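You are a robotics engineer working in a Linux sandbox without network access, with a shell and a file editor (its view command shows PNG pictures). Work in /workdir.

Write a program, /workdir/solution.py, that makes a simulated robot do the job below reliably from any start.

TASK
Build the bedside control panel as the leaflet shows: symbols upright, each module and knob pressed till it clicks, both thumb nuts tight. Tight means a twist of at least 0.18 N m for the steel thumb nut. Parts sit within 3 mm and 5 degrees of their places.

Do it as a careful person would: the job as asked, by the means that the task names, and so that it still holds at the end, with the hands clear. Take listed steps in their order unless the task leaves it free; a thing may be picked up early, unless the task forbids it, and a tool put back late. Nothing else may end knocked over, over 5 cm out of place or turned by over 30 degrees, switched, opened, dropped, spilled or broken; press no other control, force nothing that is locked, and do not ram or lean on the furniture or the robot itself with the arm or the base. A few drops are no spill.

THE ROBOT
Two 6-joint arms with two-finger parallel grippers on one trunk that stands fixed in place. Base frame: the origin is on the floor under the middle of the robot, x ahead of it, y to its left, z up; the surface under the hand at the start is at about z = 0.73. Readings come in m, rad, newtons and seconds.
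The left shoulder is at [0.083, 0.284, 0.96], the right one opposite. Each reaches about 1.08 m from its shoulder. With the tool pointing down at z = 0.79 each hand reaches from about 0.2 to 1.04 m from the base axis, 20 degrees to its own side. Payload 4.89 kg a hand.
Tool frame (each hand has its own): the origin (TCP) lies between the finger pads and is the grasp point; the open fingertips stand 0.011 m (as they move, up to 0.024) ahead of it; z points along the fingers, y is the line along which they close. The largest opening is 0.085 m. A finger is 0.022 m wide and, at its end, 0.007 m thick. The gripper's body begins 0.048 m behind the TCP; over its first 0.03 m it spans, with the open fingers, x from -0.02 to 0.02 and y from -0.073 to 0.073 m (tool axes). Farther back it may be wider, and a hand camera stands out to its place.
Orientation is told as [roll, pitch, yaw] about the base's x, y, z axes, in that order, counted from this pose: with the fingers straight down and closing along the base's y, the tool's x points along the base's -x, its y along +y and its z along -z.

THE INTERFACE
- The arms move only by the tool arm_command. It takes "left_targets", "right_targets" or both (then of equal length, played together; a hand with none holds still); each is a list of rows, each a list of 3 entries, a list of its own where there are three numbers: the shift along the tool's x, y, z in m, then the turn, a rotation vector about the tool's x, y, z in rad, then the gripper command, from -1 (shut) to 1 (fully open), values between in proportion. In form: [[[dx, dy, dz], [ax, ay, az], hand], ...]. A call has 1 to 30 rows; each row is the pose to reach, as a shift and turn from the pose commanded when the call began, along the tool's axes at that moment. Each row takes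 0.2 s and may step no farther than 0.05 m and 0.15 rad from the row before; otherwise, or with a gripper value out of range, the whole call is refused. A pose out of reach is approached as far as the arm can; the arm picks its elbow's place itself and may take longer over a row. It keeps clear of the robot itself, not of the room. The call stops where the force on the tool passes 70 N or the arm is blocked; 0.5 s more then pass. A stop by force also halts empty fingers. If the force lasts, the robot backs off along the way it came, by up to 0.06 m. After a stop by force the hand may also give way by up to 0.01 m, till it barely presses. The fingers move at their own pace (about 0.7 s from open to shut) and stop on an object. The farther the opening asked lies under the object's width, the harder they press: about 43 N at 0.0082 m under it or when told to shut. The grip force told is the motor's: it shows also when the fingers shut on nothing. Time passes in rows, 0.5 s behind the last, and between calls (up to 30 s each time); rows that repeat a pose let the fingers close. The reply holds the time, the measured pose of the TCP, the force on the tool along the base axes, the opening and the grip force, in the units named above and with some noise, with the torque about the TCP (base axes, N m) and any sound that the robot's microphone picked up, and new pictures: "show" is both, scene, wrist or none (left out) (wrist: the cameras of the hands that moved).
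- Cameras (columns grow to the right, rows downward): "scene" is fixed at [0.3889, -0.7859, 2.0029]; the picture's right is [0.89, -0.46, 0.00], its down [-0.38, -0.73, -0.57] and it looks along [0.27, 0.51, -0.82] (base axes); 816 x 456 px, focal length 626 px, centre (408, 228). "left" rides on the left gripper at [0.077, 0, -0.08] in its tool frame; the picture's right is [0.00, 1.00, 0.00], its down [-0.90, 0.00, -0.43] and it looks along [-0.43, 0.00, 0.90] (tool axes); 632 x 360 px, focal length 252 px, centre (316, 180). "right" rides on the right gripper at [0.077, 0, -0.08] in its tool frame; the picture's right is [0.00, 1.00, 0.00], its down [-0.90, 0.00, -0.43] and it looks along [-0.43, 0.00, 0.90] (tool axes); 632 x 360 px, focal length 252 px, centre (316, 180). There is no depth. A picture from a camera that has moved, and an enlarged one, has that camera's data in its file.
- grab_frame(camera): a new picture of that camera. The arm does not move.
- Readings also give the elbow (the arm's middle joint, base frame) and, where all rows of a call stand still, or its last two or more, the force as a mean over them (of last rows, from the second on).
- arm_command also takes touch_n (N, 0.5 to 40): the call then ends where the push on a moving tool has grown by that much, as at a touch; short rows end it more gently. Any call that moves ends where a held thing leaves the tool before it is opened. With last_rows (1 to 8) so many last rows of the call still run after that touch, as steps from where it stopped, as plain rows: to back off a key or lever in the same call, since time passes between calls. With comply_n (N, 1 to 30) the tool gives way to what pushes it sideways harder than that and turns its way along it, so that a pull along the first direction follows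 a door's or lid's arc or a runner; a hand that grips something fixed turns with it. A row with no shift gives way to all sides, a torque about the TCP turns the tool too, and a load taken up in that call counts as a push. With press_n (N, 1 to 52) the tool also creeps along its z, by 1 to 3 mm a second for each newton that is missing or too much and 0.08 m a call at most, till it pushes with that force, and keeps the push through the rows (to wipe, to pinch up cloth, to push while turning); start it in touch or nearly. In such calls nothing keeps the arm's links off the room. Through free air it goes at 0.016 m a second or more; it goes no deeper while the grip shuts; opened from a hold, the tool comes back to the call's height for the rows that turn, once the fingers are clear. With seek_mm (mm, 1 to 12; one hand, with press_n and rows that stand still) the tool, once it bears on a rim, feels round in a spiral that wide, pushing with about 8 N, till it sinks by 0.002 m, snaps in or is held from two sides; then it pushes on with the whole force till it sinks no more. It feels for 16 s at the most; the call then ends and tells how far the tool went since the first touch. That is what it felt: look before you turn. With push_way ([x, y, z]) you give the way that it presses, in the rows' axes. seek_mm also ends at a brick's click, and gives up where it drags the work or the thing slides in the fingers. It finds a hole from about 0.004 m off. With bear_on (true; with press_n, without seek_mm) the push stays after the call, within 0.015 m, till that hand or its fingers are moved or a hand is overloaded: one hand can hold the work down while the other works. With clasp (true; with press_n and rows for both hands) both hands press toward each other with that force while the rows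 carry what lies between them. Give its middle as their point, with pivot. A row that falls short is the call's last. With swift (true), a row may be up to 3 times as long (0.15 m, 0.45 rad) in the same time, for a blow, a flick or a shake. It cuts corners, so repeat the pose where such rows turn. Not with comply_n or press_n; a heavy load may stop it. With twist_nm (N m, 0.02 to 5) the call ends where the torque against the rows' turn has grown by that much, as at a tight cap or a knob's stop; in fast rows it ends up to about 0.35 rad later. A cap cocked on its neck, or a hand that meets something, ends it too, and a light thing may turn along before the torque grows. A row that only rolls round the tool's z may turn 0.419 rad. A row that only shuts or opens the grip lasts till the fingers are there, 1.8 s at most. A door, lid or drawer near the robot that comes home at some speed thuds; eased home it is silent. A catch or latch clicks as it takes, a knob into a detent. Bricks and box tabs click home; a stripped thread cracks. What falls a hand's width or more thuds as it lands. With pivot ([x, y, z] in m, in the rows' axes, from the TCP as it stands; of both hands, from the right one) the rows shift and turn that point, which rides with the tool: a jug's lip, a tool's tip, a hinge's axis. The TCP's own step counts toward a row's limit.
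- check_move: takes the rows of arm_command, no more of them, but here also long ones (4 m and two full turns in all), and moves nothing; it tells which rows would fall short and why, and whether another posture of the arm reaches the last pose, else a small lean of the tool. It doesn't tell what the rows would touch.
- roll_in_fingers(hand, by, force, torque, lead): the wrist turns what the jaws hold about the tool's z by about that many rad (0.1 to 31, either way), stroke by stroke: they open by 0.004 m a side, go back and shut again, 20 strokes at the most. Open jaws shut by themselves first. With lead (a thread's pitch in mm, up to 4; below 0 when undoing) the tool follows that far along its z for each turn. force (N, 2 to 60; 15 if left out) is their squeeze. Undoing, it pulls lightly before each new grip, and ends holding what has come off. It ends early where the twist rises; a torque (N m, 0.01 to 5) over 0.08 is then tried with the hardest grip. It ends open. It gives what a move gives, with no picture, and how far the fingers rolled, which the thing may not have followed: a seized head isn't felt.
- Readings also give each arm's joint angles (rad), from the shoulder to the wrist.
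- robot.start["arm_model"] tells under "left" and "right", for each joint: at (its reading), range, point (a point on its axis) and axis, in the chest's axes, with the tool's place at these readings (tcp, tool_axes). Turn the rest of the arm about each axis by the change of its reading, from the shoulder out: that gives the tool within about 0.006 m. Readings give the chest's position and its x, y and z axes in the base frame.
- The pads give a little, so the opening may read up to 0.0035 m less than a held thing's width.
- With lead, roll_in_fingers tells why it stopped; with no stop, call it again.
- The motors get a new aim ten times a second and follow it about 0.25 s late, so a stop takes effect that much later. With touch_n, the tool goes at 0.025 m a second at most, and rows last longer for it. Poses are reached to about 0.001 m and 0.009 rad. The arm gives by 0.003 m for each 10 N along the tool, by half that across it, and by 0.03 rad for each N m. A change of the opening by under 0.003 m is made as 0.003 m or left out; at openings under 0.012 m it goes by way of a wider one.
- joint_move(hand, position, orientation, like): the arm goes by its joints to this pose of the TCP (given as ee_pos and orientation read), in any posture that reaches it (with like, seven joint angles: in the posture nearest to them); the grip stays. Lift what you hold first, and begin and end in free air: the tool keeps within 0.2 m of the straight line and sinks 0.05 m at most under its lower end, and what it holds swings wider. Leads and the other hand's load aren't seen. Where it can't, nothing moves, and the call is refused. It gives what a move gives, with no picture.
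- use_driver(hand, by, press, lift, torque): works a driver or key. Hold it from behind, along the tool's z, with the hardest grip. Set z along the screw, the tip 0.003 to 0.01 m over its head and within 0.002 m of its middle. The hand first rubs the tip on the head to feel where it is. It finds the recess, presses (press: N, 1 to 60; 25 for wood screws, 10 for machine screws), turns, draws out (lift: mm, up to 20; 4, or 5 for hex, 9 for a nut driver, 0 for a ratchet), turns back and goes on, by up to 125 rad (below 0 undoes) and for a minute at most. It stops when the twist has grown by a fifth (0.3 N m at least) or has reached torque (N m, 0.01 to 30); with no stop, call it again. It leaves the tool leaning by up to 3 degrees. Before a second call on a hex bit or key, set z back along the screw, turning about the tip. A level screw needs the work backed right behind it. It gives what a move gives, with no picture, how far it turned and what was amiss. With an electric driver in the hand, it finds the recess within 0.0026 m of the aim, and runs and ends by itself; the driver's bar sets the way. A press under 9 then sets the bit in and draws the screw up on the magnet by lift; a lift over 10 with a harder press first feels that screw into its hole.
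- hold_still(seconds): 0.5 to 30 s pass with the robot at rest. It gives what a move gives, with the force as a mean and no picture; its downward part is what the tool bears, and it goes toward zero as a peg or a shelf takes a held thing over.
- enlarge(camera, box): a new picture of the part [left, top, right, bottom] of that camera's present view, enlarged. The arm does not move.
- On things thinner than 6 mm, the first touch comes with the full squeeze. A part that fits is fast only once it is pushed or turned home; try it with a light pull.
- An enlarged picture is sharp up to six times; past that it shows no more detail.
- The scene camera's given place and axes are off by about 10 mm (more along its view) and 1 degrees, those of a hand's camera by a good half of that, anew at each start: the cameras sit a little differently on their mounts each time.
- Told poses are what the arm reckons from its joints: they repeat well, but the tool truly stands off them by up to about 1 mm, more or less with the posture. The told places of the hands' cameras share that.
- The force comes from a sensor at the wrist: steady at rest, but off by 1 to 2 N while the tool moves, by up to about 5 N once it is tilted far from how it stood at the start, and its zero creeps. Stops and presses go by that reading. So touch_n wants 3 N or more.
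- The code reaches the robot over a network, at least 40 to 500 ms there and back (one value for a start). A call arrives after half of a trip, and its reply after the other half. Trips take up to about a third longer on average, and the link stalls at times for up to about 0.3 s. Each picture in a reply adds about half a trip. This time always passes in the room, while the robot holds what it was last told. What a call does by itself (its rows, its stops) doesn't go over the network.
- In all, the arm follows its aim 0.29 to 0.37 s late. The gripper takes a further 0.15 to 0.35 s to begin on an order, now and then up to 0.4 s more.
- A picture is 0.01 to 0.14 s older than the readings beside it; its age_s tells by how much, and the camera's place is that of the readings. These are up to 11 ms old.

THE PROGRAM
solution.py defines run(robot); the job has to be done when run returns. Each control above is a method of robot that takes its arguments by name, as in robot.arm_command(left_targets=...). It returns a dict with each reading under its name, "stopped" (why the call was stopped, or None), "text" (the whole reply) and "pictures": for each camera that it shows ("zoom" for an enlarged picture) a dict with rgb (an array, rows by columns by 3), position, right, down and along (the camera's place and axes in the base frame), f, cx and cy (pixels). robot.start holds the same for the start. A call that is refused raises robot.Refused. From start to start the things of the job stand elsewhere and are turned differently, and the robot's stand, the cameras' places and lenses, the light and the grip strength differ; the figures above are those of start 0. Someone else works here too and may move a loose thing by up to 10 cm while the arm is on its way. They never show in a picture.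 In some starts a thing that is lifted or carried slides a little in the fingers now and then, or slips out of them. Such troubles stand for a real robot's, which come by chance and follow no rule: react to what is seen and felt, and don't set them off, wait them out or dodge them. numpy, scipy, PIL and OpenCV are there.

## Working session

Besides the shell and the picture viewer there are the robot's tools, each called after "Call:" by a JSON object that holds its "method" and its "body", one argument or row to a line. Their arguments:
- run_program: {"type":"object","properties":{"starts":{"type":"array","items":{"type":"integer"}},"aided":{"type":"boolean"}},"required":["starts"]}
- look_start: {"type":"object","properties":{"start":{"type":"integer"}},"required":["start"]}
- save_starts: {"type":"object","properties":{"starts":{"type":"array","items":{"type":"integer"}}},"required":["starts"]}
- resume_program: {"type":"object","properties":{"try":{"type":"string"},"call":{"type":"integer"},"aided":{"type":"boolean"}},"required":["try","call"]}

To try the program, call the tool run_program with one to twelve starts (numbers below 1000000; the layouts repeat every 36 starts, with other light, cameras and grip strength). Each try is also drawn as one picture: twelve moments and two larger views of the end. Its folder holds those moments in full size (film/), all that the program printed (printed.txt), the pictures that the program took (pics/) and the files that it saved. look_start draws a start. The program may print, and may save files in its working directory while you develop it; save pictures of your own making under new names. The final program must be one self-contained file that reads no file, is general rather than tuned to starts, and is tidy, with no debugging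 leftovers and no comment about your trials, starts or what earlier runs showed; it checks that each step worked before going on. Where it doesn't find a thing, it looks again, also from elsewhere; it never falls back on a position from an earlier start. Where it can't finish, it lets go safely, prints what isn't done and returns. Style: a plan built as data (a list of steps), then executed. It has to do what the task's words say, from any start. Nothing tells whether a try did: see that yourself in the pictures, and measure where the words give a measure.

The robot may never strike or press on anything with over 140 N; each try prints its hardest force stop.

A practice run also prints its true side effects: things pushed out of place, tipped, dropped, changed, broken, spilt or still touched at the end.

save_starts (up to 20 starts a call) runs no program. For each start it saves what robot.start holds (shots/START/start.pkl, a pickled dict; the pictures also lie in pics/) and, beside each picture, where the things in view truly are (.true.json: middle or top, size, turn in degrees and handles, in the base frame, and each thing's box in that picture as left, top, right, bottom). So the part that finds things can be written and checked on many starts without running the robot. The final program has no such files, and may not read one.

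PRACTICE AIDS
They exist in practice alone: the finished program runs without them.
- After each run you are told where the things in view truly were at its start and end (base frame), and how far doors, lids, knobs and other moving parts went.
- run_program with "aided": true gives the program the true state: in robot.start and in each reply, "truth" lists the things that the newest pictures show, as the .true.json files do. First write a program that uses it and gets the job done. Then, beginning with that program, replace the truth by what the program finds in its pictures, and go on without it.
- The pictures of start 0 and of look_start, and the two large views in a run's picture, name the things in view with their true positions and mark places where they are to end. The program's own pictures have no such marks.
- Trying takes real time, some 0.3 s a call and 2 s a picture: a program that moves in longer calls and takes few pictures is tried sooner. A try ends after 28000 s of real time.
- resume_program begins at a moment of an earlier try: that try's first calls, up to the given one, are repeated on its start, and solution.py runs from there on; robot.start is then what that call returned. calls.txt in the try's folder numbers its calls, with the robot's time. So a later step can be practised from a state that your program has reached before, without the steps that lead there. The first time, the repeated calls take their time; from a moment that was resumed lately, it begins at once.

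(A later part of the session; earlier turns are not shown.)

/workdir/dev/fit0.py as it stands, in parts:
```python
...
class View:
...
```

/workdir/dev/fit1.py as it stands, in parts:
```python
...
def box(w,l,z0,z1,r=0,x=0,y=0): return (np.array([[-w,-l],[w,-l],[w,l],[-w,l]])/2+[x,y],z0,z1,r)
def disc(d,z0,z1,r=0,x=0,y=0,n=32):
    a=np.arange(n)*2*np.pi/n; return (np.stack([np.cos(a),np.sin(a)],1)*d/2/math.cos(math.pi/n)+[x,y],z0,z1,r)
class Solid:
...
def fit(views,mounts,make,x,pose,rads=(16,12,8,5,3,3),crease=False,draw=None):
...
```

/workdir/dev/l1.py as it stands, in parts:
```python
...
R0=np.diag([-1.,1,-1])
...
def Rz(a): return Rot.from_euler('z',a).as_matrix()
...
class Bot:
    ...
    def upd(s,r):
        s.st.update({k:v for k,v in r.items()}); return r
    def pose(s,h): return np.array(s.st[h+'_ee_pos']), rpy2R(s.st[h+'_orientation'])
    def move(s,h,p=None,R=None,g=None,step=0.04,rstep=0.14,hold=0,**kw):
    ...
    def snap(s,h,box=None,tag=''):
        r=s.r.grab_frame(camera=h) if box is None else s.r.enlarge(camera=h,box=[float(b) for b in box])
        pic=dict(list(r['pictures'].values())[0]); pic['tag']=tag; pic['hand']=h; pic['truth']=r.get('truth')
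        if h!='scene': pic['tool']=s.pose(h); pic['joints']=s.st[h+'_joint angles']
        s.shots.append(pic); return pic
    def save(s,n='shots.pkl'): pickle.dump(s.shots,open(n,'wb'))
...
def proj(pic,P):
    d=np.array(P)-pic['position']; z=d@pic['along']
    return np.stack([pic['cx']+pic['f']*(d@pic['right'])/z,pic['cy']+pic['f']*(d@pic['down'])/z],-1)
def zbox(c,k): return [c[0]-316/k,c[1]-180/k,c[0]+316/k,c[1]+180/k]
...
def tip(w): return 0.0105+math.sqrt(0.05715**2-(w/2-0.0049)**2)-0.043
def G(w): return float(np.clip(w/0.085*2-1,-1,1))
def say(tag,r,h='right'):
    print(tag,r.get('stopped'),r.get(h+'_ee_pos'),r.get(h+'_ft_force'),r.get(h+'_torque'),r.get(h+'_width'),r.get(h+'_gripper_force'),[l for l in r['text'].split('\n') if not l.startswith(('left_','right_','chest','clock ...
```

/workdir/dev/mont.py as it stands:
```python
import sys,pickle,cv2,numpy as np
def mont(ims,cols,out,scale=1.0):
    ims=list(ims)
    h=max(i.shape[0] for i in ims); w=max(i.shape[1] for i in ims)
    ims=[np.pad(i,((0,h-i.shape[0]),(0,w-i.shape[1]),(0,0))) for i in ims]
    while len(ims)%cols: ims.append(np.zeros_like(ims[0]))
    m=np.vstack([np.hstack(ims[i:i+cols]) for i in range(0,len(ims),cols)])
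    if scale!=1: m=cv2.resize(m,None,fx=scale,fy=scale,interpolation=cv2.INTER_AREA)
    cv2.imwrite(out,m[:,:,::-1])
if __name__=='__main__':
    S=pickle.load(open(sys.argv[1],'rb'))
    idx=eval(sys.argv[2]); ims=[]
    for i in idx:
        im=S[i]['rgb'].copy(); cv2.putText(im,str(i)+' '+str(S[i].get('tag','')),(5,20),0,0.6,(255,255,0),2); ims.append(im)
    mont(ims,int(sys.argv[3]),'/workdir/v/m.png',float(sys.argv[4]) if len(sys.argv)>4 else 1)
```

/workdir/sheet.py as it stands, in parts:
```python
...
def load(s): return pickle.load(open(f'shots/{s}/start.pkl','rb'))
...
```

View /workdir/v/m.png

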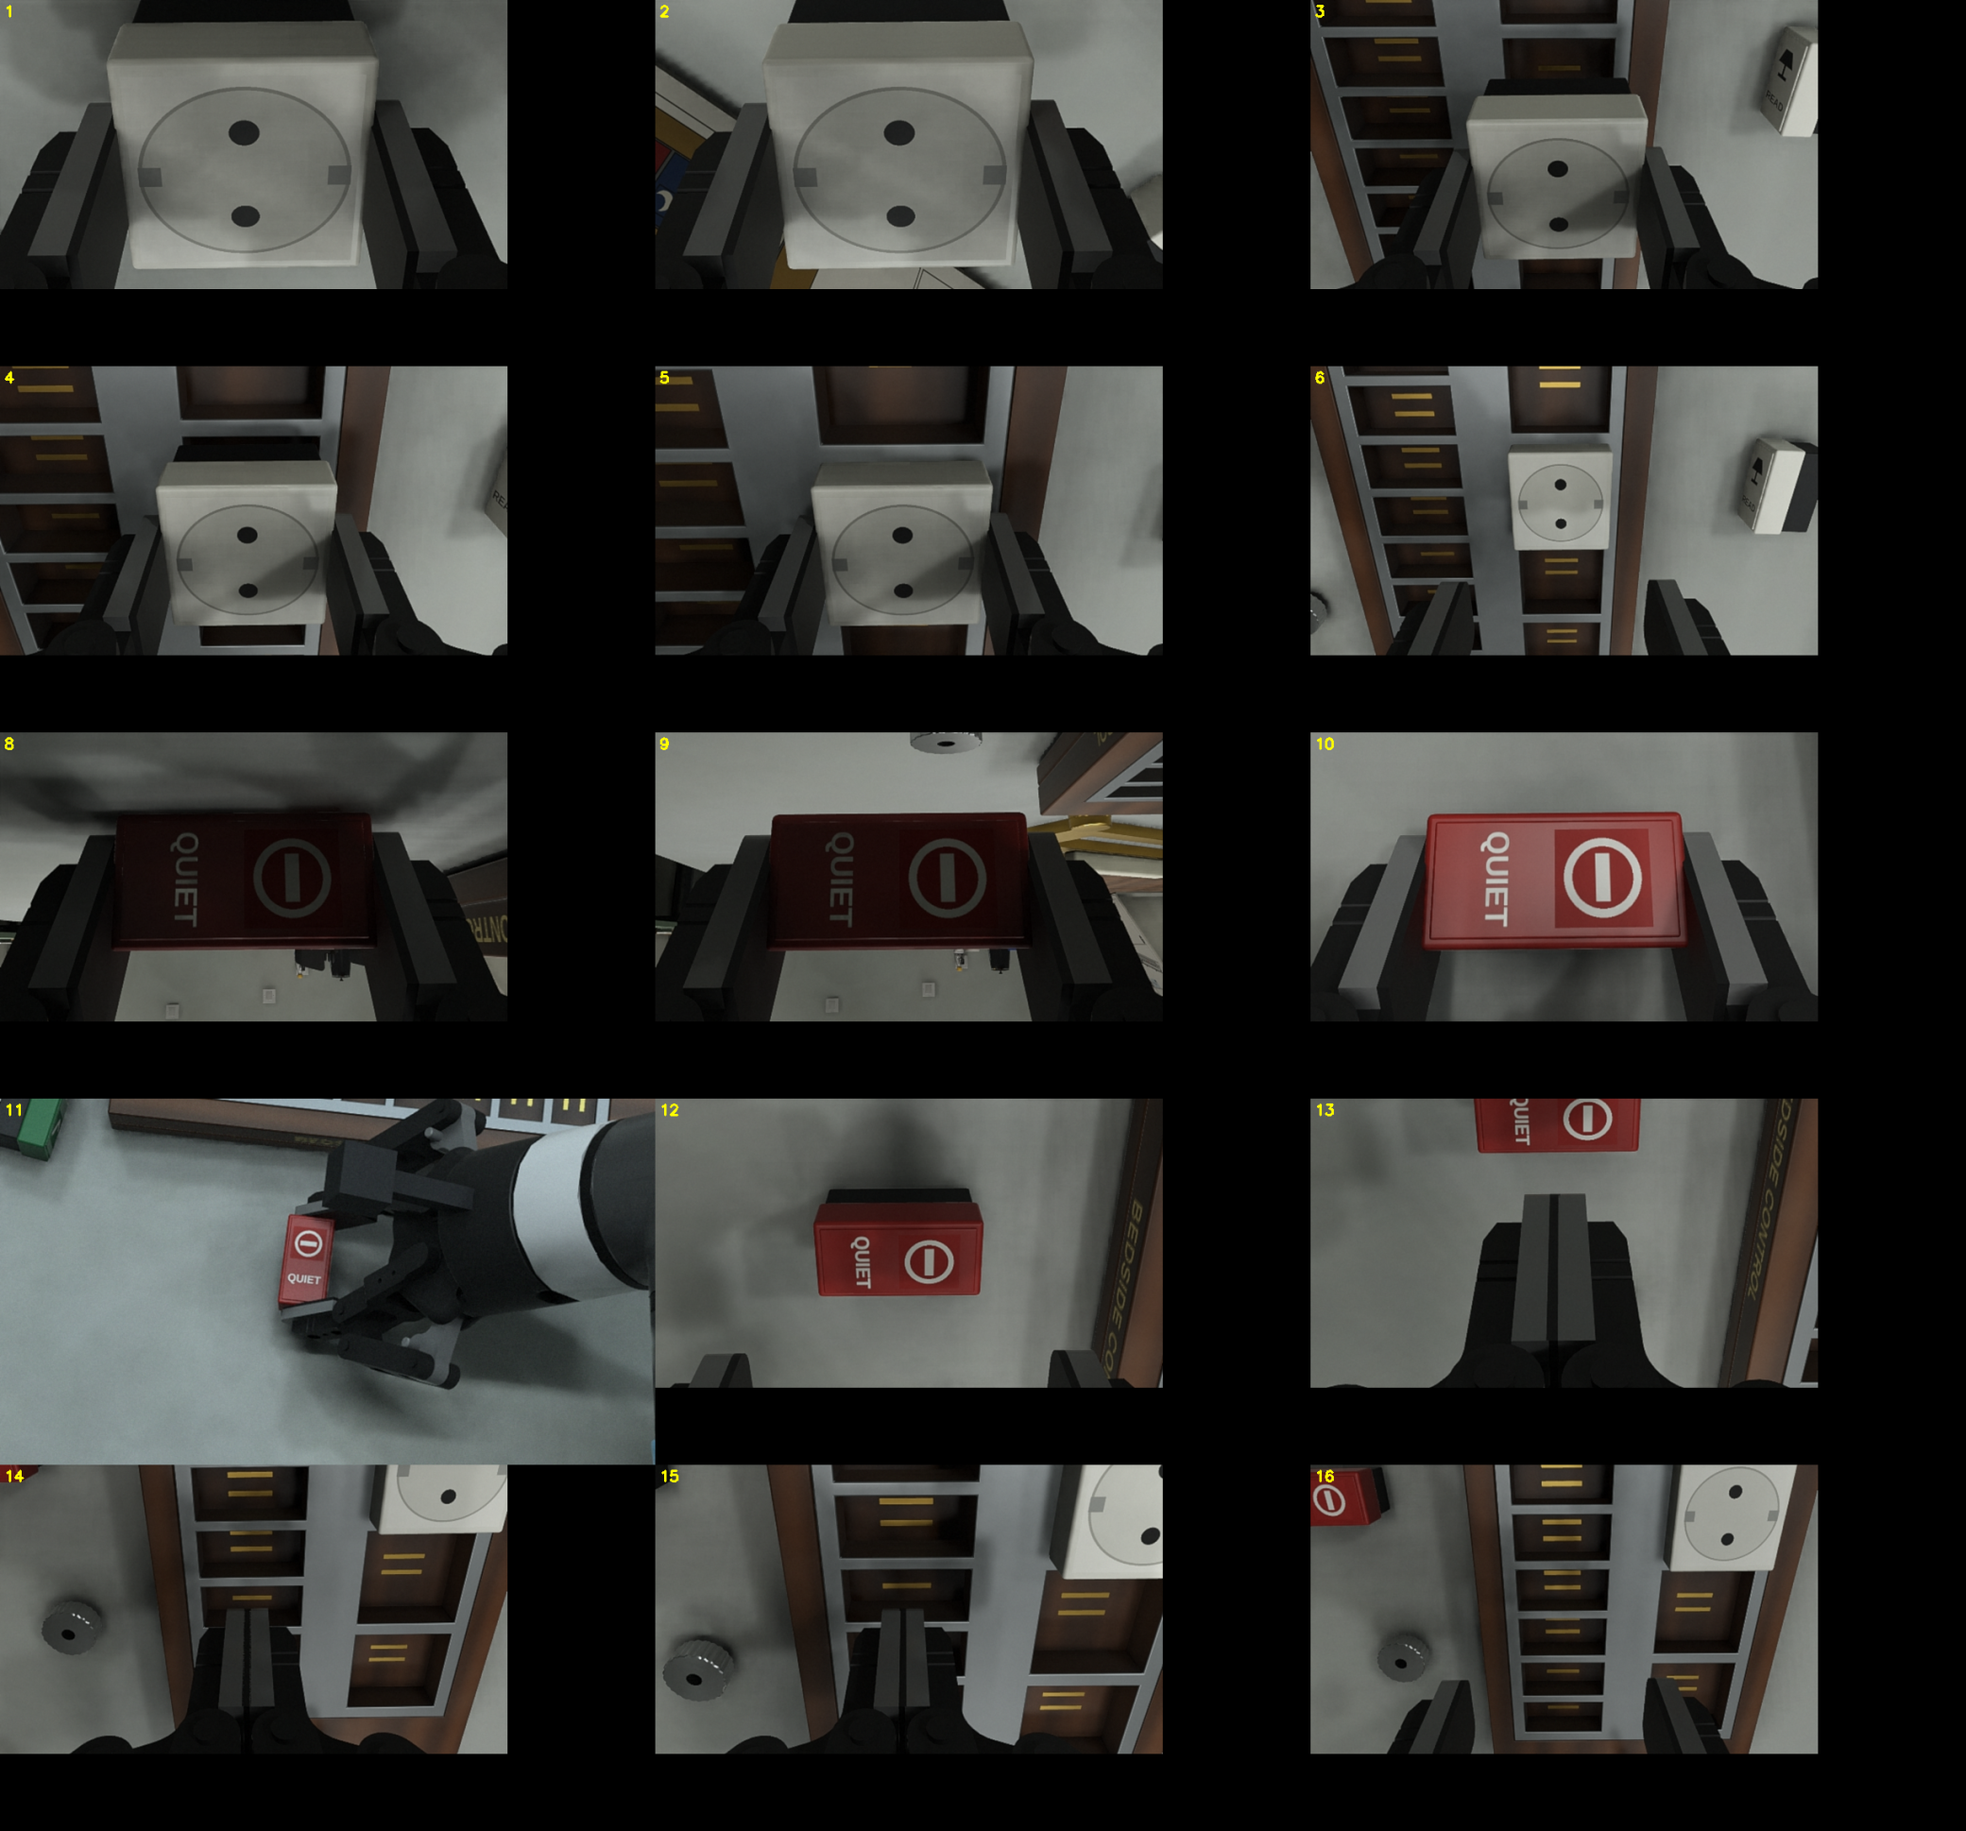

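```bash
cd /workdir/dev; cat > geo2.py <<'E'
from fit1 import *
from mont import mont
np.set_printoptions(suppress=True,linewidth=200)
S=pickle.load(open('/workdir/runs/008_start22/shots.pkl','rb'))
M={h:np.load(f'/workdir/dev/m22{h}.npy')[9:] for h in ('left','right')}
V=[View(s) for s in S[31:35]]; m=M['right']
def plate(x):
    t,L,W,wl,y0,y1,bl,bw,bh,hx,hd=x[4:]
    return Solid([box(L,2*y0,0,t),box(L,W/2-y1,0,t,y=(W/2+y1)/2),box(L,W/2-y1,0,t,y=-(W/2+y1)/2),box((L-wl)/2,W,0,t,x=(L+wl)/4),box((L-wl)/2,W,0,t,x=-(L+wl)/4),box(bl,bw,t,bh,.002),disc(hd,t-1e-4,t,0,hx),disc(hd,t-1e-4,t,0,-hx)],k=14)
d=[]
x,e=fit(V,[m]*4,plate,[.734,-.472,.73,np.radians(-34),.004,.27,.15,.204,.011,.057,.12,.012,.026,.12,.008],lambda x,i:(Rz(x[3]),x[:3]),rads=(6,5,4,3,2,2,2),draw=d,crease=True)
print(np.round(x*1000,2),e)
# gripper side views
S=pickle.load(open('/workdir/runs/007_start22/shots.pkl','rb'))
o=[]
for i in (16,18,20):
    v=View(S[i]); p,R=S[i]['other']; ax=0 if i==16 else 1
    a,z=np.meshgrid(np.arange(-120,120,.5)/1e3,np.arange(-200,40,.5)/1e3)
    P=p+a[...,None]*R[:,ax]+z[...,None]*R[:,2]; u=v.proj(P,M['left']).astype(np.float32)
    im=cv2.remap(v.rgb,u[...,0],u[...,1],cv2.INTER_CUBIC); im=(255*(im/255.)**.6).astype(np.uint8)
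    for k in range(0,481,40): cv2.line(im,(k,0),(k,480),(0,255,255) if k==240 else (90,90,200),1); cv2.line(im,(0,k),(480,k),(0,255,255) if k==400 else (90,90,200),1)
    o.append(im)
mont(d,2,'/workdir/v/m.png'); mont(o,3,'/workdir/v/m2.png')
E
python3 geo2.py
```

```text
[ 733.08 -471.9   729.1  -586.33    8.66  270.09  149.39  205.43   10.25   57.84  124.07   13.12   25.36  120.01    8.1 ] 0.33567531626654323
```

View /workdir/v/m.png

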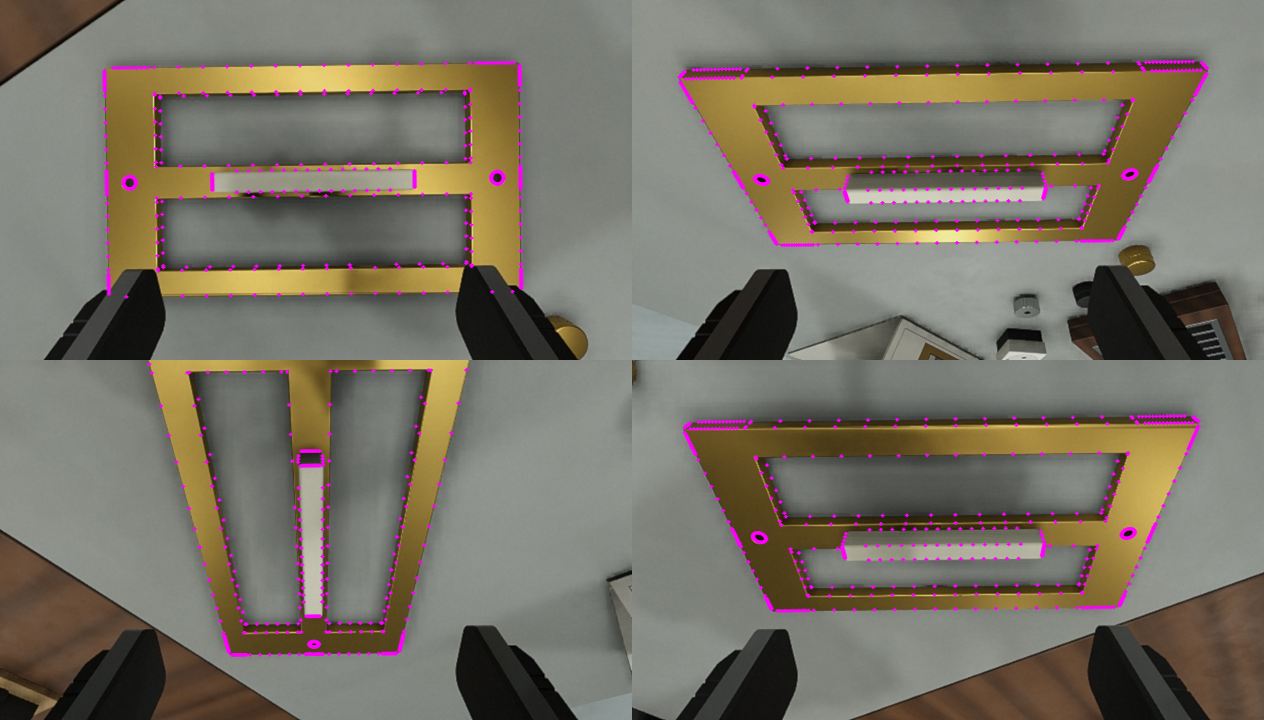

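View /workdir/v/m2.png

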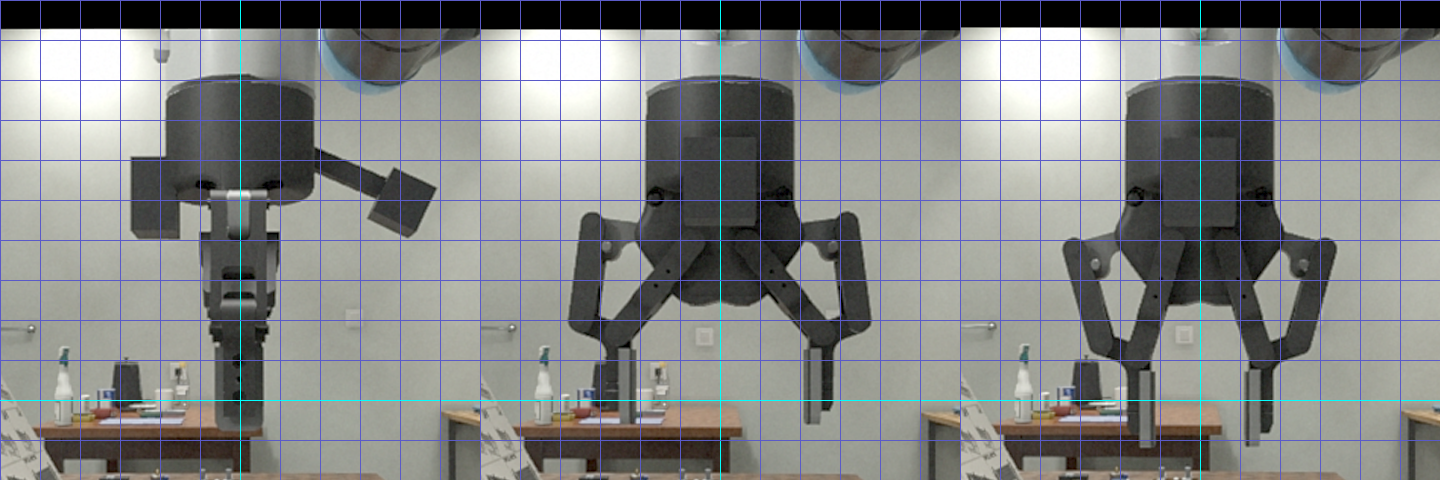

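```bash
cd /workdir; sed -i "s/'right joints','left joints'/'right joints','left joints','stops so far'/; s/print(tag,r.get('stopped'),/print(tag,r.get('clock'),/" dev/l1.py; cat dev/l1.py > solution.py; cat >> solution.py <<'E'
def run(robot):
    b=Bot(robot); h='left'
    b.move('right',[0.5,-0.5,1.05],R0)
    def go(p,R,**k):
        b.move(h,p,R,**k); return b.move(h,p,R)
    R=Rz(np.radians(23))@R0; c=np.array([0.726,0.301,0.758-0.011+tip(.044)])
    go(c+[0,0,.05],R,g=G(.06)); go(c,R)
    say('grip',b.move(h,g=-1,hold=5),h)
    say('lift',go(c+[0,0,.06],R),h)
    R=Rz(-1.570)@R0; c=np.array([0.7155+0.0015,0.0083,c[2]+0.011])
    go(c+[0,0,.05],R); go(c+[0,0,.018],R); b.snap(h,zbox((316,220),2))
    say('seek',b.move(h,hold=3,press_n=22,seek_mm=4),h)
    say('open',b.move(h,g=G(.05),hold=3),h); go(c+[0,0,.08],R); b.snap(h,zbox((316,180),2))
    b.move('left',[0.5,0.5,1.05],R0)
    h='right'
    R=Rz(-0.5863)@R0; c=np.array([0.7333,-0.4719,0.7656])
    go(c+[0,0,.06],R,g=G(.03)); go(c,R); b.snap(h)
    say('grip',b.move(h,g=-1,hold=5)); say('lift',go(c+[0,0,.08],R)); b.snap(h)
    R=Rz(-1.569)@R0; c=np.array([0.6816,-0.0678,0.7656+0.025])
    go(c+[0,0,.06],R); say('hover',go(c+[0,0,.026],R)); b.snap(h); b.snap('scene',zbox(proj(robot.start['pictures']['scene'],c),5))
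    say('touch',b.move(h,c-[0,0,.003],R,step=0.002,touch_n=8)); print(c)
    say('press',b.move(h,hold=8,press_n=20))
    say('open',b.move(h,g=G(.03),hold=3)); go(c+[0,0,.12],R); b.snap(h)
    R=R0; c=np.array([0.5583,-0.1284,0.7385+tip(.025)])
    go(c+[0,0,.06],R,g=G(.04)); go(c,R)
    say('grip',b.move(h,g=-1,hold=5)); say('lift',go(c+[0,0,.08],R)); b.snap(h,zbox((316,240),3))
    c=np.array([0.6816,-0.1878,c[2]+0.045])
    go(c+[0,0,.04],R); go(c+[0,0,.005],R);  b.snap(h,zbox((316,220),3))
    say('touch',b.move(h,c-[0,0,.012],R,step=0.001,touch_n=4)); print(c)
    say('press',b.move(h,hold=8,press_n=6))
    for i in range(5):
        r=b.upd(robot.roll_in_fingers(hand=h,by=20,lead=1.0,torque=0.25)); say('roll',r); b.g[h]=G(r[h+'_width']); b.snap(h,zbox((316,220),3))
        if r['stopped']: break
    p,R=b.pose(h); go(p+[0,0,.06],R,g=G(.04)); b.snap(h,zbox((316,180),3))
    R=R0; c=np.array([0.6583,-0.2938,0.736+tip(.025)])
    go(c+[0,0,.08],R,g=G(.04)); go(c,R)
    say('grip',b.move(h,g=-1,hold=5)); say('lift',go(c+[0,0,.08],R)); b.snap(h,zbox((316,240),3))
    c=np.array([0.7157,0.0085,c[2]+0.049])
    go(c+[0,0,.04],R); go(c+[0,0,.005],R);  b.snap(h,zbox((316,220),3))
    say('touch',b.move(h,c-[0,0,.012],R,step=0.001,touch_n=4)); print(c)
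    for i in range(3): say('press',b.move(h,hold=8,press_n=7+7*i))
    p,R=b.pose(h); b.move(h,g=G(.04),hold=3); go(p+[0,0,.06],R); b.snap(h,zbox((316,180),2))
    b.save()
E
```

```text
(no output)
```

Call:
{"method": "run_program", "body": {
  "starts": [22]
}}

```text
start 22: the program ran to its end; ended at 250 s after 83 calls; force stops 0; side effects: none; picture: runs/010_start22/film.png
truly, at the start (base frame, m): bedside panel base middle [0.682, -0.068, 0.752], turned -90.0 degrees; face plate middle [0.734, -0.472, 0.743], turned -34.0 degrees; reading lamp switch middle [0.829, -0.046, 0.741], turned -3.0 degrees; ceiling light switch middle [0.467, 0.273, 0.741], turned 96.0 degrees; master switch middle [0.745, 0.229, 0.741], turned 147.0 degrees; night light switch middle [0.834, 0.269, 0.741], turned 73.0 degrees; privacy switch middle [0.543, -0.038, 0.741], turned -89.0 degrees; maid call switch middle [0.611, 0.106, 0.741], turned 81.0 degrees; ceiling light switch middle [0.534, 0.363, 0.741], turned -11.0 degrees; reading lamp switch middle [0.666, 0.159, 0.741], turned -73.0 degrees; thermostat module middle [0.726, 0.301, 0.748], turned 23.0 degrees; thermostat knob middle [0.659, -0.294, 0.738], turned 86.0 degrees; socket module middle [0.823, -0.189, 0.744], turned 44.0 degrees; charger module middle [0.57, 0.224, 0.744], turned 5.0 degrees; fan speed module middle [0.884, 0.152, 0.748], turned -88.0 degrees; fan speed knob middle [0.714, -0.259, 0.738], turned 130.0 degrees
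truly, at the end (base frame, m): bedside panel base middle [0.681, -0.067, 0.752], turned -90.0 degrees; face plate middle [0.681, -0.067, 0.769], turned -90.0 degrees; reading lamp switch middle [0.829, -0.046, 0.741], turned -3.0 degrees; ceiling light switch middle [0.467, 0.273, 0.741], turned 96.0 degrees; master switch middle [0.745, 0.229, 0.741], turned 147.0 degrees; night light switch middle [0.834, 0.269, 0.741], turned 73.0 degrees; privacy switch middle [0.543, -0.038, 0.741], turned -89.0 degrees; maid call switch middle [0.611, 0.106, 0.741], turned 81.0 degrees; ceiling light switch middle [0.534, 0.363, 0.741], turned -11.0 degrees; reading lamp switch middle [0.666, 0.159, 0.741], turned -73.0 degrees; thermostat module middle [0.716, 0.009, 0.761], turned -91.0 degrees; thermostat knob middle [0.716, 0.009, 0.779], turned 71.0 degrees; socket module middle [0.823, -0.189, 0.744], turned 44.0 degrees; charger module middle [0.57, 0.224, 0.744], turned 5.0 degrees; fan speed module middle [0.884, 0.152, 0.748], turned -88.0 degrees; fan speed knob middle [0.714, -0.259, 0.738], turned 130.0 degrees
 it sank and bears again, or is held from two sides; the commanded pose is now the measured one']
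open 27.7 [0.7162, 0.0093, 0.7811] [-0.3, -0.3, 0.5] [0.05, -0.04, 0.0] 0.05 0.1 []
grip 44.8 [0.7339, -0.4726, 0.7652] [0.7, 0.1, 0.5] [0.17, 0.36, -0.02] 0.0129 37.7 []
lift 47.5 [0.7337, -0.4716, 0.8457] [-0.2, 0.0, -3.2] [0.0, -0.02, -0.02] 0.0129 37.8 []
hover 54.7 [0.6815, -0.0676, 0.8172] [-0.8, 0.1, -2.1] [-0.02, -0.12, -0.01] 0.0129 38.0 []
touch 59.0 [0.6817, -0.0676, 0.798] [-0.3, 0.3, -0.8] [0.03, -0.06, 0.02] 0.0129 37.7 ["stopped in row 13 (right hand): the force on the tool changed by as much as was asked; the commanded pose now lies on the row's line, as far along as the tool got"]
[ 0.6816 -0.0678  0.7906]
press 61.8 [0.6818, -0.0677, 0.7979] [-5.3, -2.1, 16.8] [-0.1, 0.07, 0.05] 0.0129 37.8 []
open 64.7 [0.6818, -0.0677, 0.798] [0.3, 0.4, 0.1] [-0.07, 0.02, 0.0] 0.0304 0.0 []
grip 77.5 [0.558, -0.1283, 0.7628] [-0.3, 0.1, -0.3] [-0.03, -0.04, 0.0] 0.0248 37.5 []
lift 80.1 [0.5586, -0.1276, 0.8425] [0.0, -0.1, -1.2] [0.0, -0.01, -0.01] 0.0248 38.1 []
touch 89.3 [0.6814, -0.1875, 0.8041] [0.2, 0.6, 1.5] [-0.13, 0.01, -0.14] 0.0245 37.5 ["stopped in row 11 (right hand): the force on the tool changed by as much as was asked; the commanded pose now lies on the row's line, as far along as the tool got"]
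[ 0.6816     -0.1878      0.80764241]
press 92.0 [0.6815, -0.1875, 0.8041] [-0.7, 0.1, 5.5] [-0.04, 0.08, -0.29] 0.0245 37.5 []
roll 154.7 [0.6818, -0.188, 0.8028] [-0.2, 0.7, -0.5] [-0.08, -0.05, -0.02] 0.0371 0.0 ['fingers rolled: 15.027', 'strokes: 7']
roll 210.8 [0.6812, -0.1899, 0.8051] [0.1, -0.6, -0.1] [0.07, 0.0, -0.03] 0.0 30.4 ['fingers rolled: 9.425', 'strokes: 4', 'stopped: the grip shut on nothing']
grip 223.3 [0.658, -0.2938, 0.7597] [-0.8, -0.3, -0.4] [0.04, -0.12, -0.01] 0.0259 37.9 []
lift 226.1 [0.6581, -0.294, 0.8398] [-0.2, 0.3, -1.1] [-0.04, -0.04, -0.02] 0.0259 37.3 []
touch 235.7 [0.7153, 0.0089, 0.8071] [-1.1, 0.8, 0.2] [-0.03, -0.12, -0.01] 0.0252 37.7 ["stopped in row 9 (right hand): the force on the tool changed by as much as was asked; the commanded pose now lies on the row's line, as far along as the tool got"]
[0.7157     0.0085     0.80914241]
press 238.4 [0.7155, 0.009, 0.8009] [-2.5, 2.2, 5.7] [0.04, -0.07, -0.01] 0.0252 37.9 []
press 241.2 [0.7155, 0.0091, 0.8007] [-4.7, 1.1, 13.2] [0.03, 0.0, -0.01] 0.0252 37.7 []
press 244.0 [0.7155, 0.009, 0.7988] [-5.6, -0.1, 18.9] [0.04, 0.07, 0.02] 0.0252 37.8 ['heard: snap']
```

```bash
cd /workdir; cat runs/010_start22/printed.txt | cut -c1-420 | head -14
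```

```text
grip 11.4 [0.7254, 0.3009, 0.7691] [0.2, -0.4, 3.2] [0.05, 0.06, 0.01] 0.0444 37.5 []
lift 14.0 [0.7261, 0.3007, 0.8286] [-0.3, 0.1, -1.3] [-0.03, -0.04, -0.02] 0.0444 37.1 []
seek 25.8 [0.7162, 0.0093, 0.7811] [0.1, -0.1, 2.0] [0.05, 0.03, -0.02] 0.0444 37.9 ['the left tool went since the first touch: [-0.0006, 0.0007, -0.0127]', 'heard: snap', 'stopped in row 4 (left hand): it sank and bears again, or is held from two sides; the commanded pose is now the measured one']
open 27.7 [0.7162, 0.0093, 0.7811] [-0.3, -0.3, 0.5] [0.05, -0.04, 0.0] 0.05 0.1 []
grip 44.8 [0.7339, -0.4726, 0.7652] [0.7, 0.1, 0.5] [0.17, 0.36, -0.02] 0.0129 37.7 []
lift 47.5 [0.7337, -0.4716, 0.8457] [-0.2, 0.0, -3.2] [0.0, -0.02, -0.02] 0.0129 37.8 []
hover 54.7 [0.6815, -0.0676, 0.8172] [-0.8, 0.1, -2.1] [-0.02, -0.12, -0.01] 0.0129 38.0 []
touch 59.0 [0.6817, -0.0676, 0.798] [-0.3, 0.3, -0.8] [0.03, -0.06, 0.02] 0.0129 37.7 ["stopped in row 13 (right hand): the force on the tool changed by as much as was asked; the commanded pose now lies on the row's line, as far along as the tool got"]
[ 0.6816 -0.0678  0.7906]
press 61.8 [0.6818, -0.0677, 0.7979] [-5.3, -2.1, 16.8] [-0.1, 0.07, 0.05] 0.0129 37.8 []
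open 64.7 [0.6818, -0.0677, 0.798] [0.3, 0.4, 0.1] [-0.07, 0.02, 0.0] 0.0304 0.0 []
grip 77.5 [0.558, -0.1283, 0.7628] [-0.3, 0.1, -0.3] [-0.03, -0.04, 0.0] 0.0248 37.5 []
lift 80.1 [0.5586, -0.1276, 0.8425] [0.0, -0.1, -1.2] [0.0, -0.01, -0.01] 0.0248 38.1 []
touch 89.3 [0.6814, -0.1875, 0.8041] [0.2, 0.6, 1.5] [-0.13, 0.01, -0.14] 0.0245 37.5 ["stopped in row 11 (right hand): the force on the tool changed by as much as was asked; the commanded pose now lies on the row's line, as far along as the tool got"]
```

```bash
cd /workdir; python3 - <<'E'
import pickle,sys,numpy as np,cv2
sys.path.insert(0,'dev')
from mont import mont
S=pickle.load(open('runs/010_start22/shots.pkl','rb'))
ims=[]
for i,s in enumerate(S):
    if i in (0,1): continue
    im=cv2.resize(s['rgb'],(632,360)); cv2.putText(im,str(i),(5,20),0,0.7,(255,255,0),2); ims.append(im)
mont(ims,3,'v/m.png',0.8)
E
```

```text
(no output)
```

View /workdir/v/m.png

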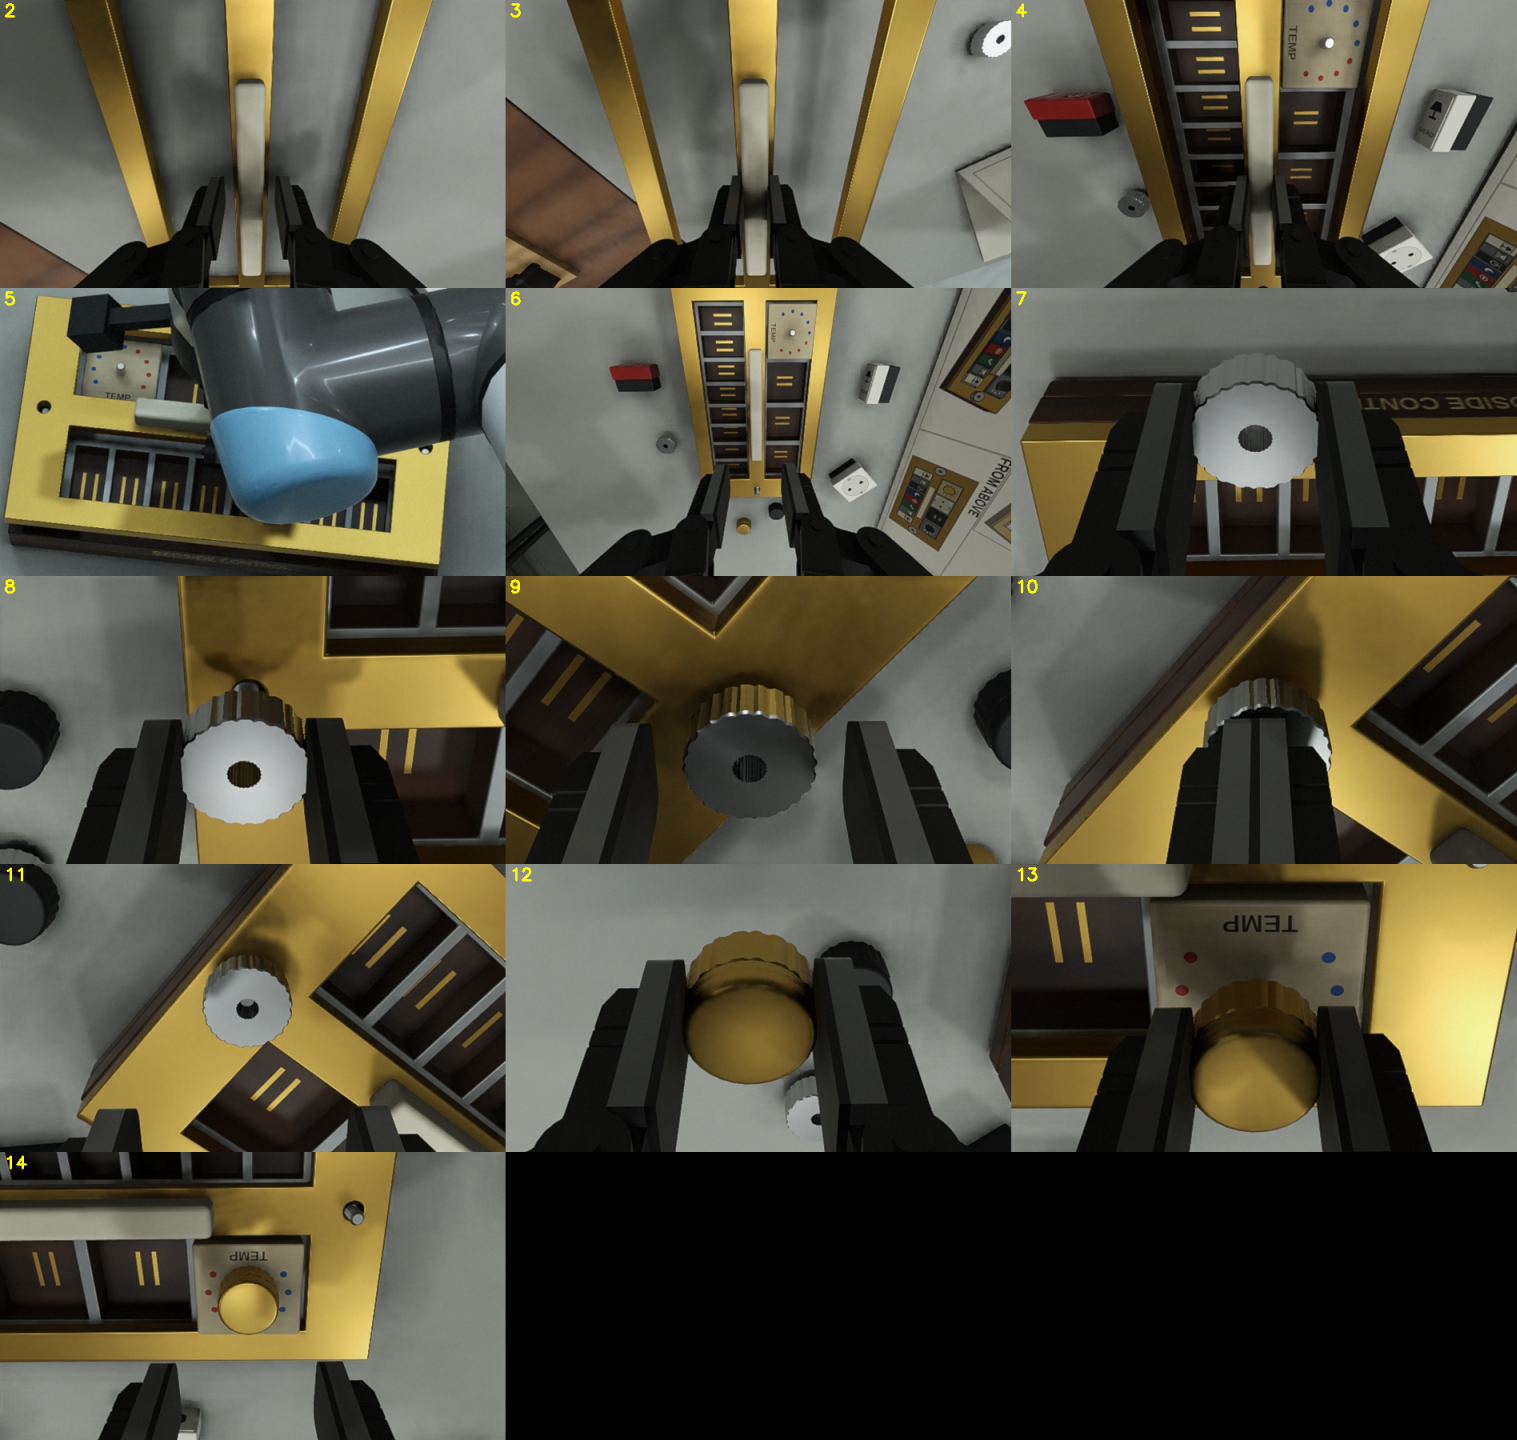

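```bash
cd /workdir; awk '{printf "%s:%s:%s ", $1,$2,substr($4,1,4)}' runs/010_start22/calls.txt; cat dev/l1.py > solution.py; cat >> solution.py <<'E'
def run(robot):
    b=Bot(robot); h='right'
    def go(p,R,**k):
        b.move(h,p,R,**k); return b.move(h,p,R)
    print(robot.start['text'])
    b.upd(robot.hold_still(seconds=0.5))
    R=R0; c=np.array([0.5583,-0.1284,0.731+tip(.025)])
    go(c+[0,0,.06],R,g=G(.04)); go(c,R)
    say('grip',b.move(h,g=-1,hold=5)); say('lift',go(c+[0,0,.08],R)); b.snap(h,zbox((316,240),3))
    c=np.array([0.6814,-0.1876,c[2]+0.045])
    go(c+[0,0,.04],R); go(c+[0,0,.005],R);  b.snap(h,zbox((316,220),3))
    say('touch',b.move(h,c-[0,0,.012],R,step=0.001,touch_n=4)); print(c)
    say('press',b.move(h,hold=8,press_n=5))
    for i in range(7):
        r=b.upd(robot.roll_in_fingers(hand=h,by=(7 if i==0 else 14),lead=1.0,torque=0.25)); say('roll',r); b.g[h]=G(r[h+'_width']); print(r['right_orientation'],r['right_joint angles']); s=b.snap(h,zbox((316,220),3)); print([t for t in s['truth'] if 'nut' in t['name']])
        if r['stopped'] or 'twist' in r['text']: break
        p,R=b.pose(h); go([c[0],c[1],0.7705+tip(.025)],R)
    say('grip',b.move(h,g=-1,hold=6))
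    for k in range(3):
        p,R=b.pose(h); say('twist',b.move(h,p,Rz(-0.3)@R,rstep=0.02,twist_nm=0.12)); print(b.st['right_orientation']); say('hold',b.upd(robot.hold_still(seconds=0.5)))
    b.move(h,g=G(.04),hold=4)
    p,R=b.pose(h); go(p+[0,0,.06],R,g=G(.04)); b.snap(h,zbox((316,180),3))
    b.save()
E
```

```text
1:2.3:arm_ 2:5.0:arm_ 3:6.2:arm_ 4:7.6:arm_ 5:8.7:arm_ 6:11.4:arm_ 7:12.8:arm_ 8:14.0:arm_ 9:17.9:arm_ 10:19.1:arm_ 11:20.3:arm_ 12:21.4:arm_ 13:21.7:enla 14:25.8:arm_ 15:27.7:arm_ 16:29.1:arm_ 17:30.3:arm_ 18:30.6:enla 19:35.4:arm_ 20:38.1:arm_ 21:39.3:arm_ 22:40.6:arm_ 23:41.8:arm_ 24:42.0:grab 25:44.8:arm_ 26:46.3:arm_ 27:47.5:arm_ 28:47.8:grab 29:51.2:arm_ 30:52.4:arm_ 31:53.5:arm_ 32:54.7:arm_ 33:55.0:grab 34:55.4:enla 35:59.0:arm_ 36:61.8:arm_ 37:64.7:arm_ 38:66.3:arm_ 39:67.5:arm_ 40:67.7:grab 41:71.2:arm_ 42:72.4:arm_ 43:73.8:arm_ 44:75.0:arm_ 45:77.5:arm_ 46:78.9:arm_ 47:80.1:arm_ 48:80.4:enla 49:82.3:arm_ 50:83.4:arm_ 51:84.7:arm_ 52:85.9:arm_ 53:86.2:enla 54:89.3:arm_ 55:92.0:arm_ 56:154.7:roll 57:155.0:enla 58:210.8:roll 59:211.1:enla 60:213.3:arm_ 61:214.5:arm_ 62:214.8:enla 63:216.9:arm_ 64:218.1:arm_ 65:219.4:arm_ 66:220.5:arm_ 67:223.3:arm_ 68:224.9:arm_ 69:226.1:arm_ 70:226.3:enla 71:229.1:arm_ 72:230.2:arm_ 73:231.4:arm_ 74:232.5:arm_ 75:232.8:enla 76:235.7:arm_ 77:238.4:arm_ 78:241.2:arm_ 79:244.0:arm_ 80:246.6:arm_ 81:247.9:arm_ 82:249.1:arm_ 83:249.4:enla 
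```

Call:
{"method": "resume_program", "body": {
  "try": "runs/010_start22",
  "call": 39,
  "aided": true
}}

```text
start 22: the program ran to its end; ended at 299 s after 41 calls; force stops 0; side effects: none; picture: runs/011_start22/film.png
truly, at the start (base frame, m): bedside panel base middle [0.682, -0.068, 0.752], turned -90.0 degrees; face plate middle [0.734, -0.472, 0.743], turned -34.0 degrees; reading lamp switch middle [0.829, -0.046, 0.741], turned -3.0 degrees; ceiling light switch middle [0.467, 0.273, 0.741], turned 96.0 degrees; master switch middle [0.745, 0.229, 0.741], turned 147.0 degrees; night light switch middle [0.834, 0.269, 0.741], turned 73.0 degrees; privacy switch middle [0.543, -0.038, 0.741], turned -89.0 degrees; maid call switch middle [0.611, 0.106, 0.741], turned 81.0 degrees; ceiling light switch middle [0.534, 0.363, 0.741], turned -11.0 degrees; reading lamp switch middle [0.666, 0.159, 0.741], turned -73.0 degrees; thermostat module middle [0.726, 0.301, 0.748], turned 23.0 degrees; thermostat knob middle [0.659, -0.294, 0.738], turned 86.0 degrees; socket module middle [0.823, -0.189, 0.744], turned 44.0 degrees; charger module middle [0.57, 0.224, 0.744], turned 5.0 degrees; fan speed module middle [0.884, 0.152, 0.748], turned -88.0 degrees; fan speed knob middle [0.714, -0.259, 0.738], turned 130.0 degrees
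truly, at the end (base frame, m): bedside panel base middle [0.681, -0.067, 0.752], turned -90.0 degrees; face plate middle [0.681, -0.067, 0.769], turned -90.0 degrees; reading lamp switch middle [0.829, -0.046, 0.741], turned -3.0 degrees; ceiling light switch middle [0.467, 0.273, 0.741], turned 96.0 degrees; master switch middle [0.745, 0.229, 0.741], turned 147.0 degrees; night light switch middle [0.834, 0.269, 0.741], turned 73.0 degrees; privacy switch middle [0.543, -0.038, 0.741], turned -89.0 degrees; maid call switch middle [0.611, 0.106, 0.741], turned 81.0 degrees; ceiling light switch middle [0.534, 0.363, 0.741], turned -11.0 degrees; reading lamp switch middle [0.666, 0.159, 0.741], turned -73.0 degrees; thermostat module middle [0.716, 0.009, 0.76], turned -90.0 degrees; thermostat knob middle [0.659, -0.294, 0.738], turned 86.0 degrees; socket module middle [0.823, -0.189, 0.744], turned 44.0 degrees; charger module middle [0.57, 0.224, 0.744], turned 5.0 degrees; fan speed module middle [0.884, 0.152, 0.748], turned -88.0 degrees; fan speed knob middle [0.714, -0.259, 0.738], turned 130.0 degrees
.0], [0.0, 0.0, 1.0]]
stops so far: 1
grip 78.3 [0.5579, -0.1287, 0.7546] [0.0, 0.1, 0.7] [-0.02, 0.0, 0.01] 0.0245 37.9 []
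lift 81.2 [0.5582, -0.1282, 0.8356] [-0.3, -0.1, -1.1] [0.01, -0.04, -0.02] 0.0245 37.8 []
touch 90.6 [0.6811, -0.1875, 0.7955] [-0.5, -0.5, -0.8] [-0.11, 0.01, -0.01] 0.0245 38.6 ["stopped in row 12 (right hand): the force on the tool changed by as much as was asked; the commanded pose now lies on the row's line, as far along as the tool got"]
[ 0.6814     -0.1876      0.80014241]
press 93.4 [0.6811, -0.1875, 0.7955] [-1.7, -0.2, 4.0] [-0.09, 0.03, 0.0] 0.0245 37.5 []
roll 124.0 [0.6817, -0.1878, 0.7945] [-0.3, 0.2, -0.6] [-0.03, -0.06, -0.01] 0.036 0.0 ['fingers rolled: 6.999', 'strokes: 4']
[0.003, -0.001, -0.717] [0.154, 0.651, 0.0, 1.653, 2.306, 1.569, 0.871]
[]
roll 183.2 [0.6811, -0.1876, 0.793] [-0.7, 0.9, 0.2] [-0.13, -0.12, -0.02] 0.036 0.1 ['fingers rolled: 13.998', 'strokes: 6']
[0.004, 0.001, -2.143] [0.155, 0.653, 0.0, 1.655, 2.309, 1.571, 2.299]
[]
roll 250.7 [0.681, -0.1875, 0.7939] [-0.3, 0.6, -0.6] [-0.08, -0.05, 0.0] 0.036 0.0 ['fingers rolled: 13.998', 'strokes: 6']
[0.0, 0.002, -0.427] [0.155, 0.651, 0.0, 1.651, 2.302, 1.569, 0.583]
[]
roll 281.8 [0.6806, -0.1874, 0.7946] [-0.1, 0.4, -0.6] [-0.06, -0.03, 0.0] 0.0367 0.1 ['fingers rolled: 2.985', 'strokes: 4', 'stopped: the twist at the wrist rose to the torque asked for']
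[0.003, 0.003, 0.485] [0.154, 0.651, 0.0, 1.649, 2.295, 1.567, -0.33]
[]
grip 285.0 [0.6806, -0.1874, 0.7946] [1.3, -0.3, -0.6] [-0.02, -0.06, -0.11] 0.0248 38.2 []
twist 287.1 [0.6805, -0.1874, 0.7946] [-1.9, -0.1, 0.9] [-0.17, -0.24, -0.18] 0.0241 37.8 ['stopped in row 7 (right hand): the torque grew by the amount asked; the commanded pose is now the measured one']
[0.005, 0.004, 0.394]
hold 288.4 [0.6805, -0.1874, 0.7946] [-1.9, 0.3, 1.0] [-0.17, -0.17, -0.02] 0.0241 38.0 []
twist 289.7 [0.6806, -0.1874, 0.7946] [0.1, 0.3, 0.1] [-0.02, -0.03, -0.22] 0.0241 38.2 ['stopped in row 3 (right hand): the torque grew by the amount asked; the commanded pose is now the measured one']
[0.003, 0.004, 0.387]
hold 290.9 [0.6805, -0.1874, 0.7946] [1.4, -1.0, -0.1] [0.08, 0.0, -0.12] 0.0241 37.3 []
twist 292.2 [0.6805, -0.1874, 0.7946] [0.5, 0.3, -0.1] [-0.15, -0.01, -0.16] 0.0241 37.4 ['stopped in row 3 (right hand): the torque grew by the amount asked; the commanded pose is now the measured one']
[0.005, 0.004, 0.386]
hold 293.4 [0.6805, -0.1874, 0.7945] [1.6, -1.3, -0.1] [0.07, 0.13, -0.11] 0.0241 37.9 []
```

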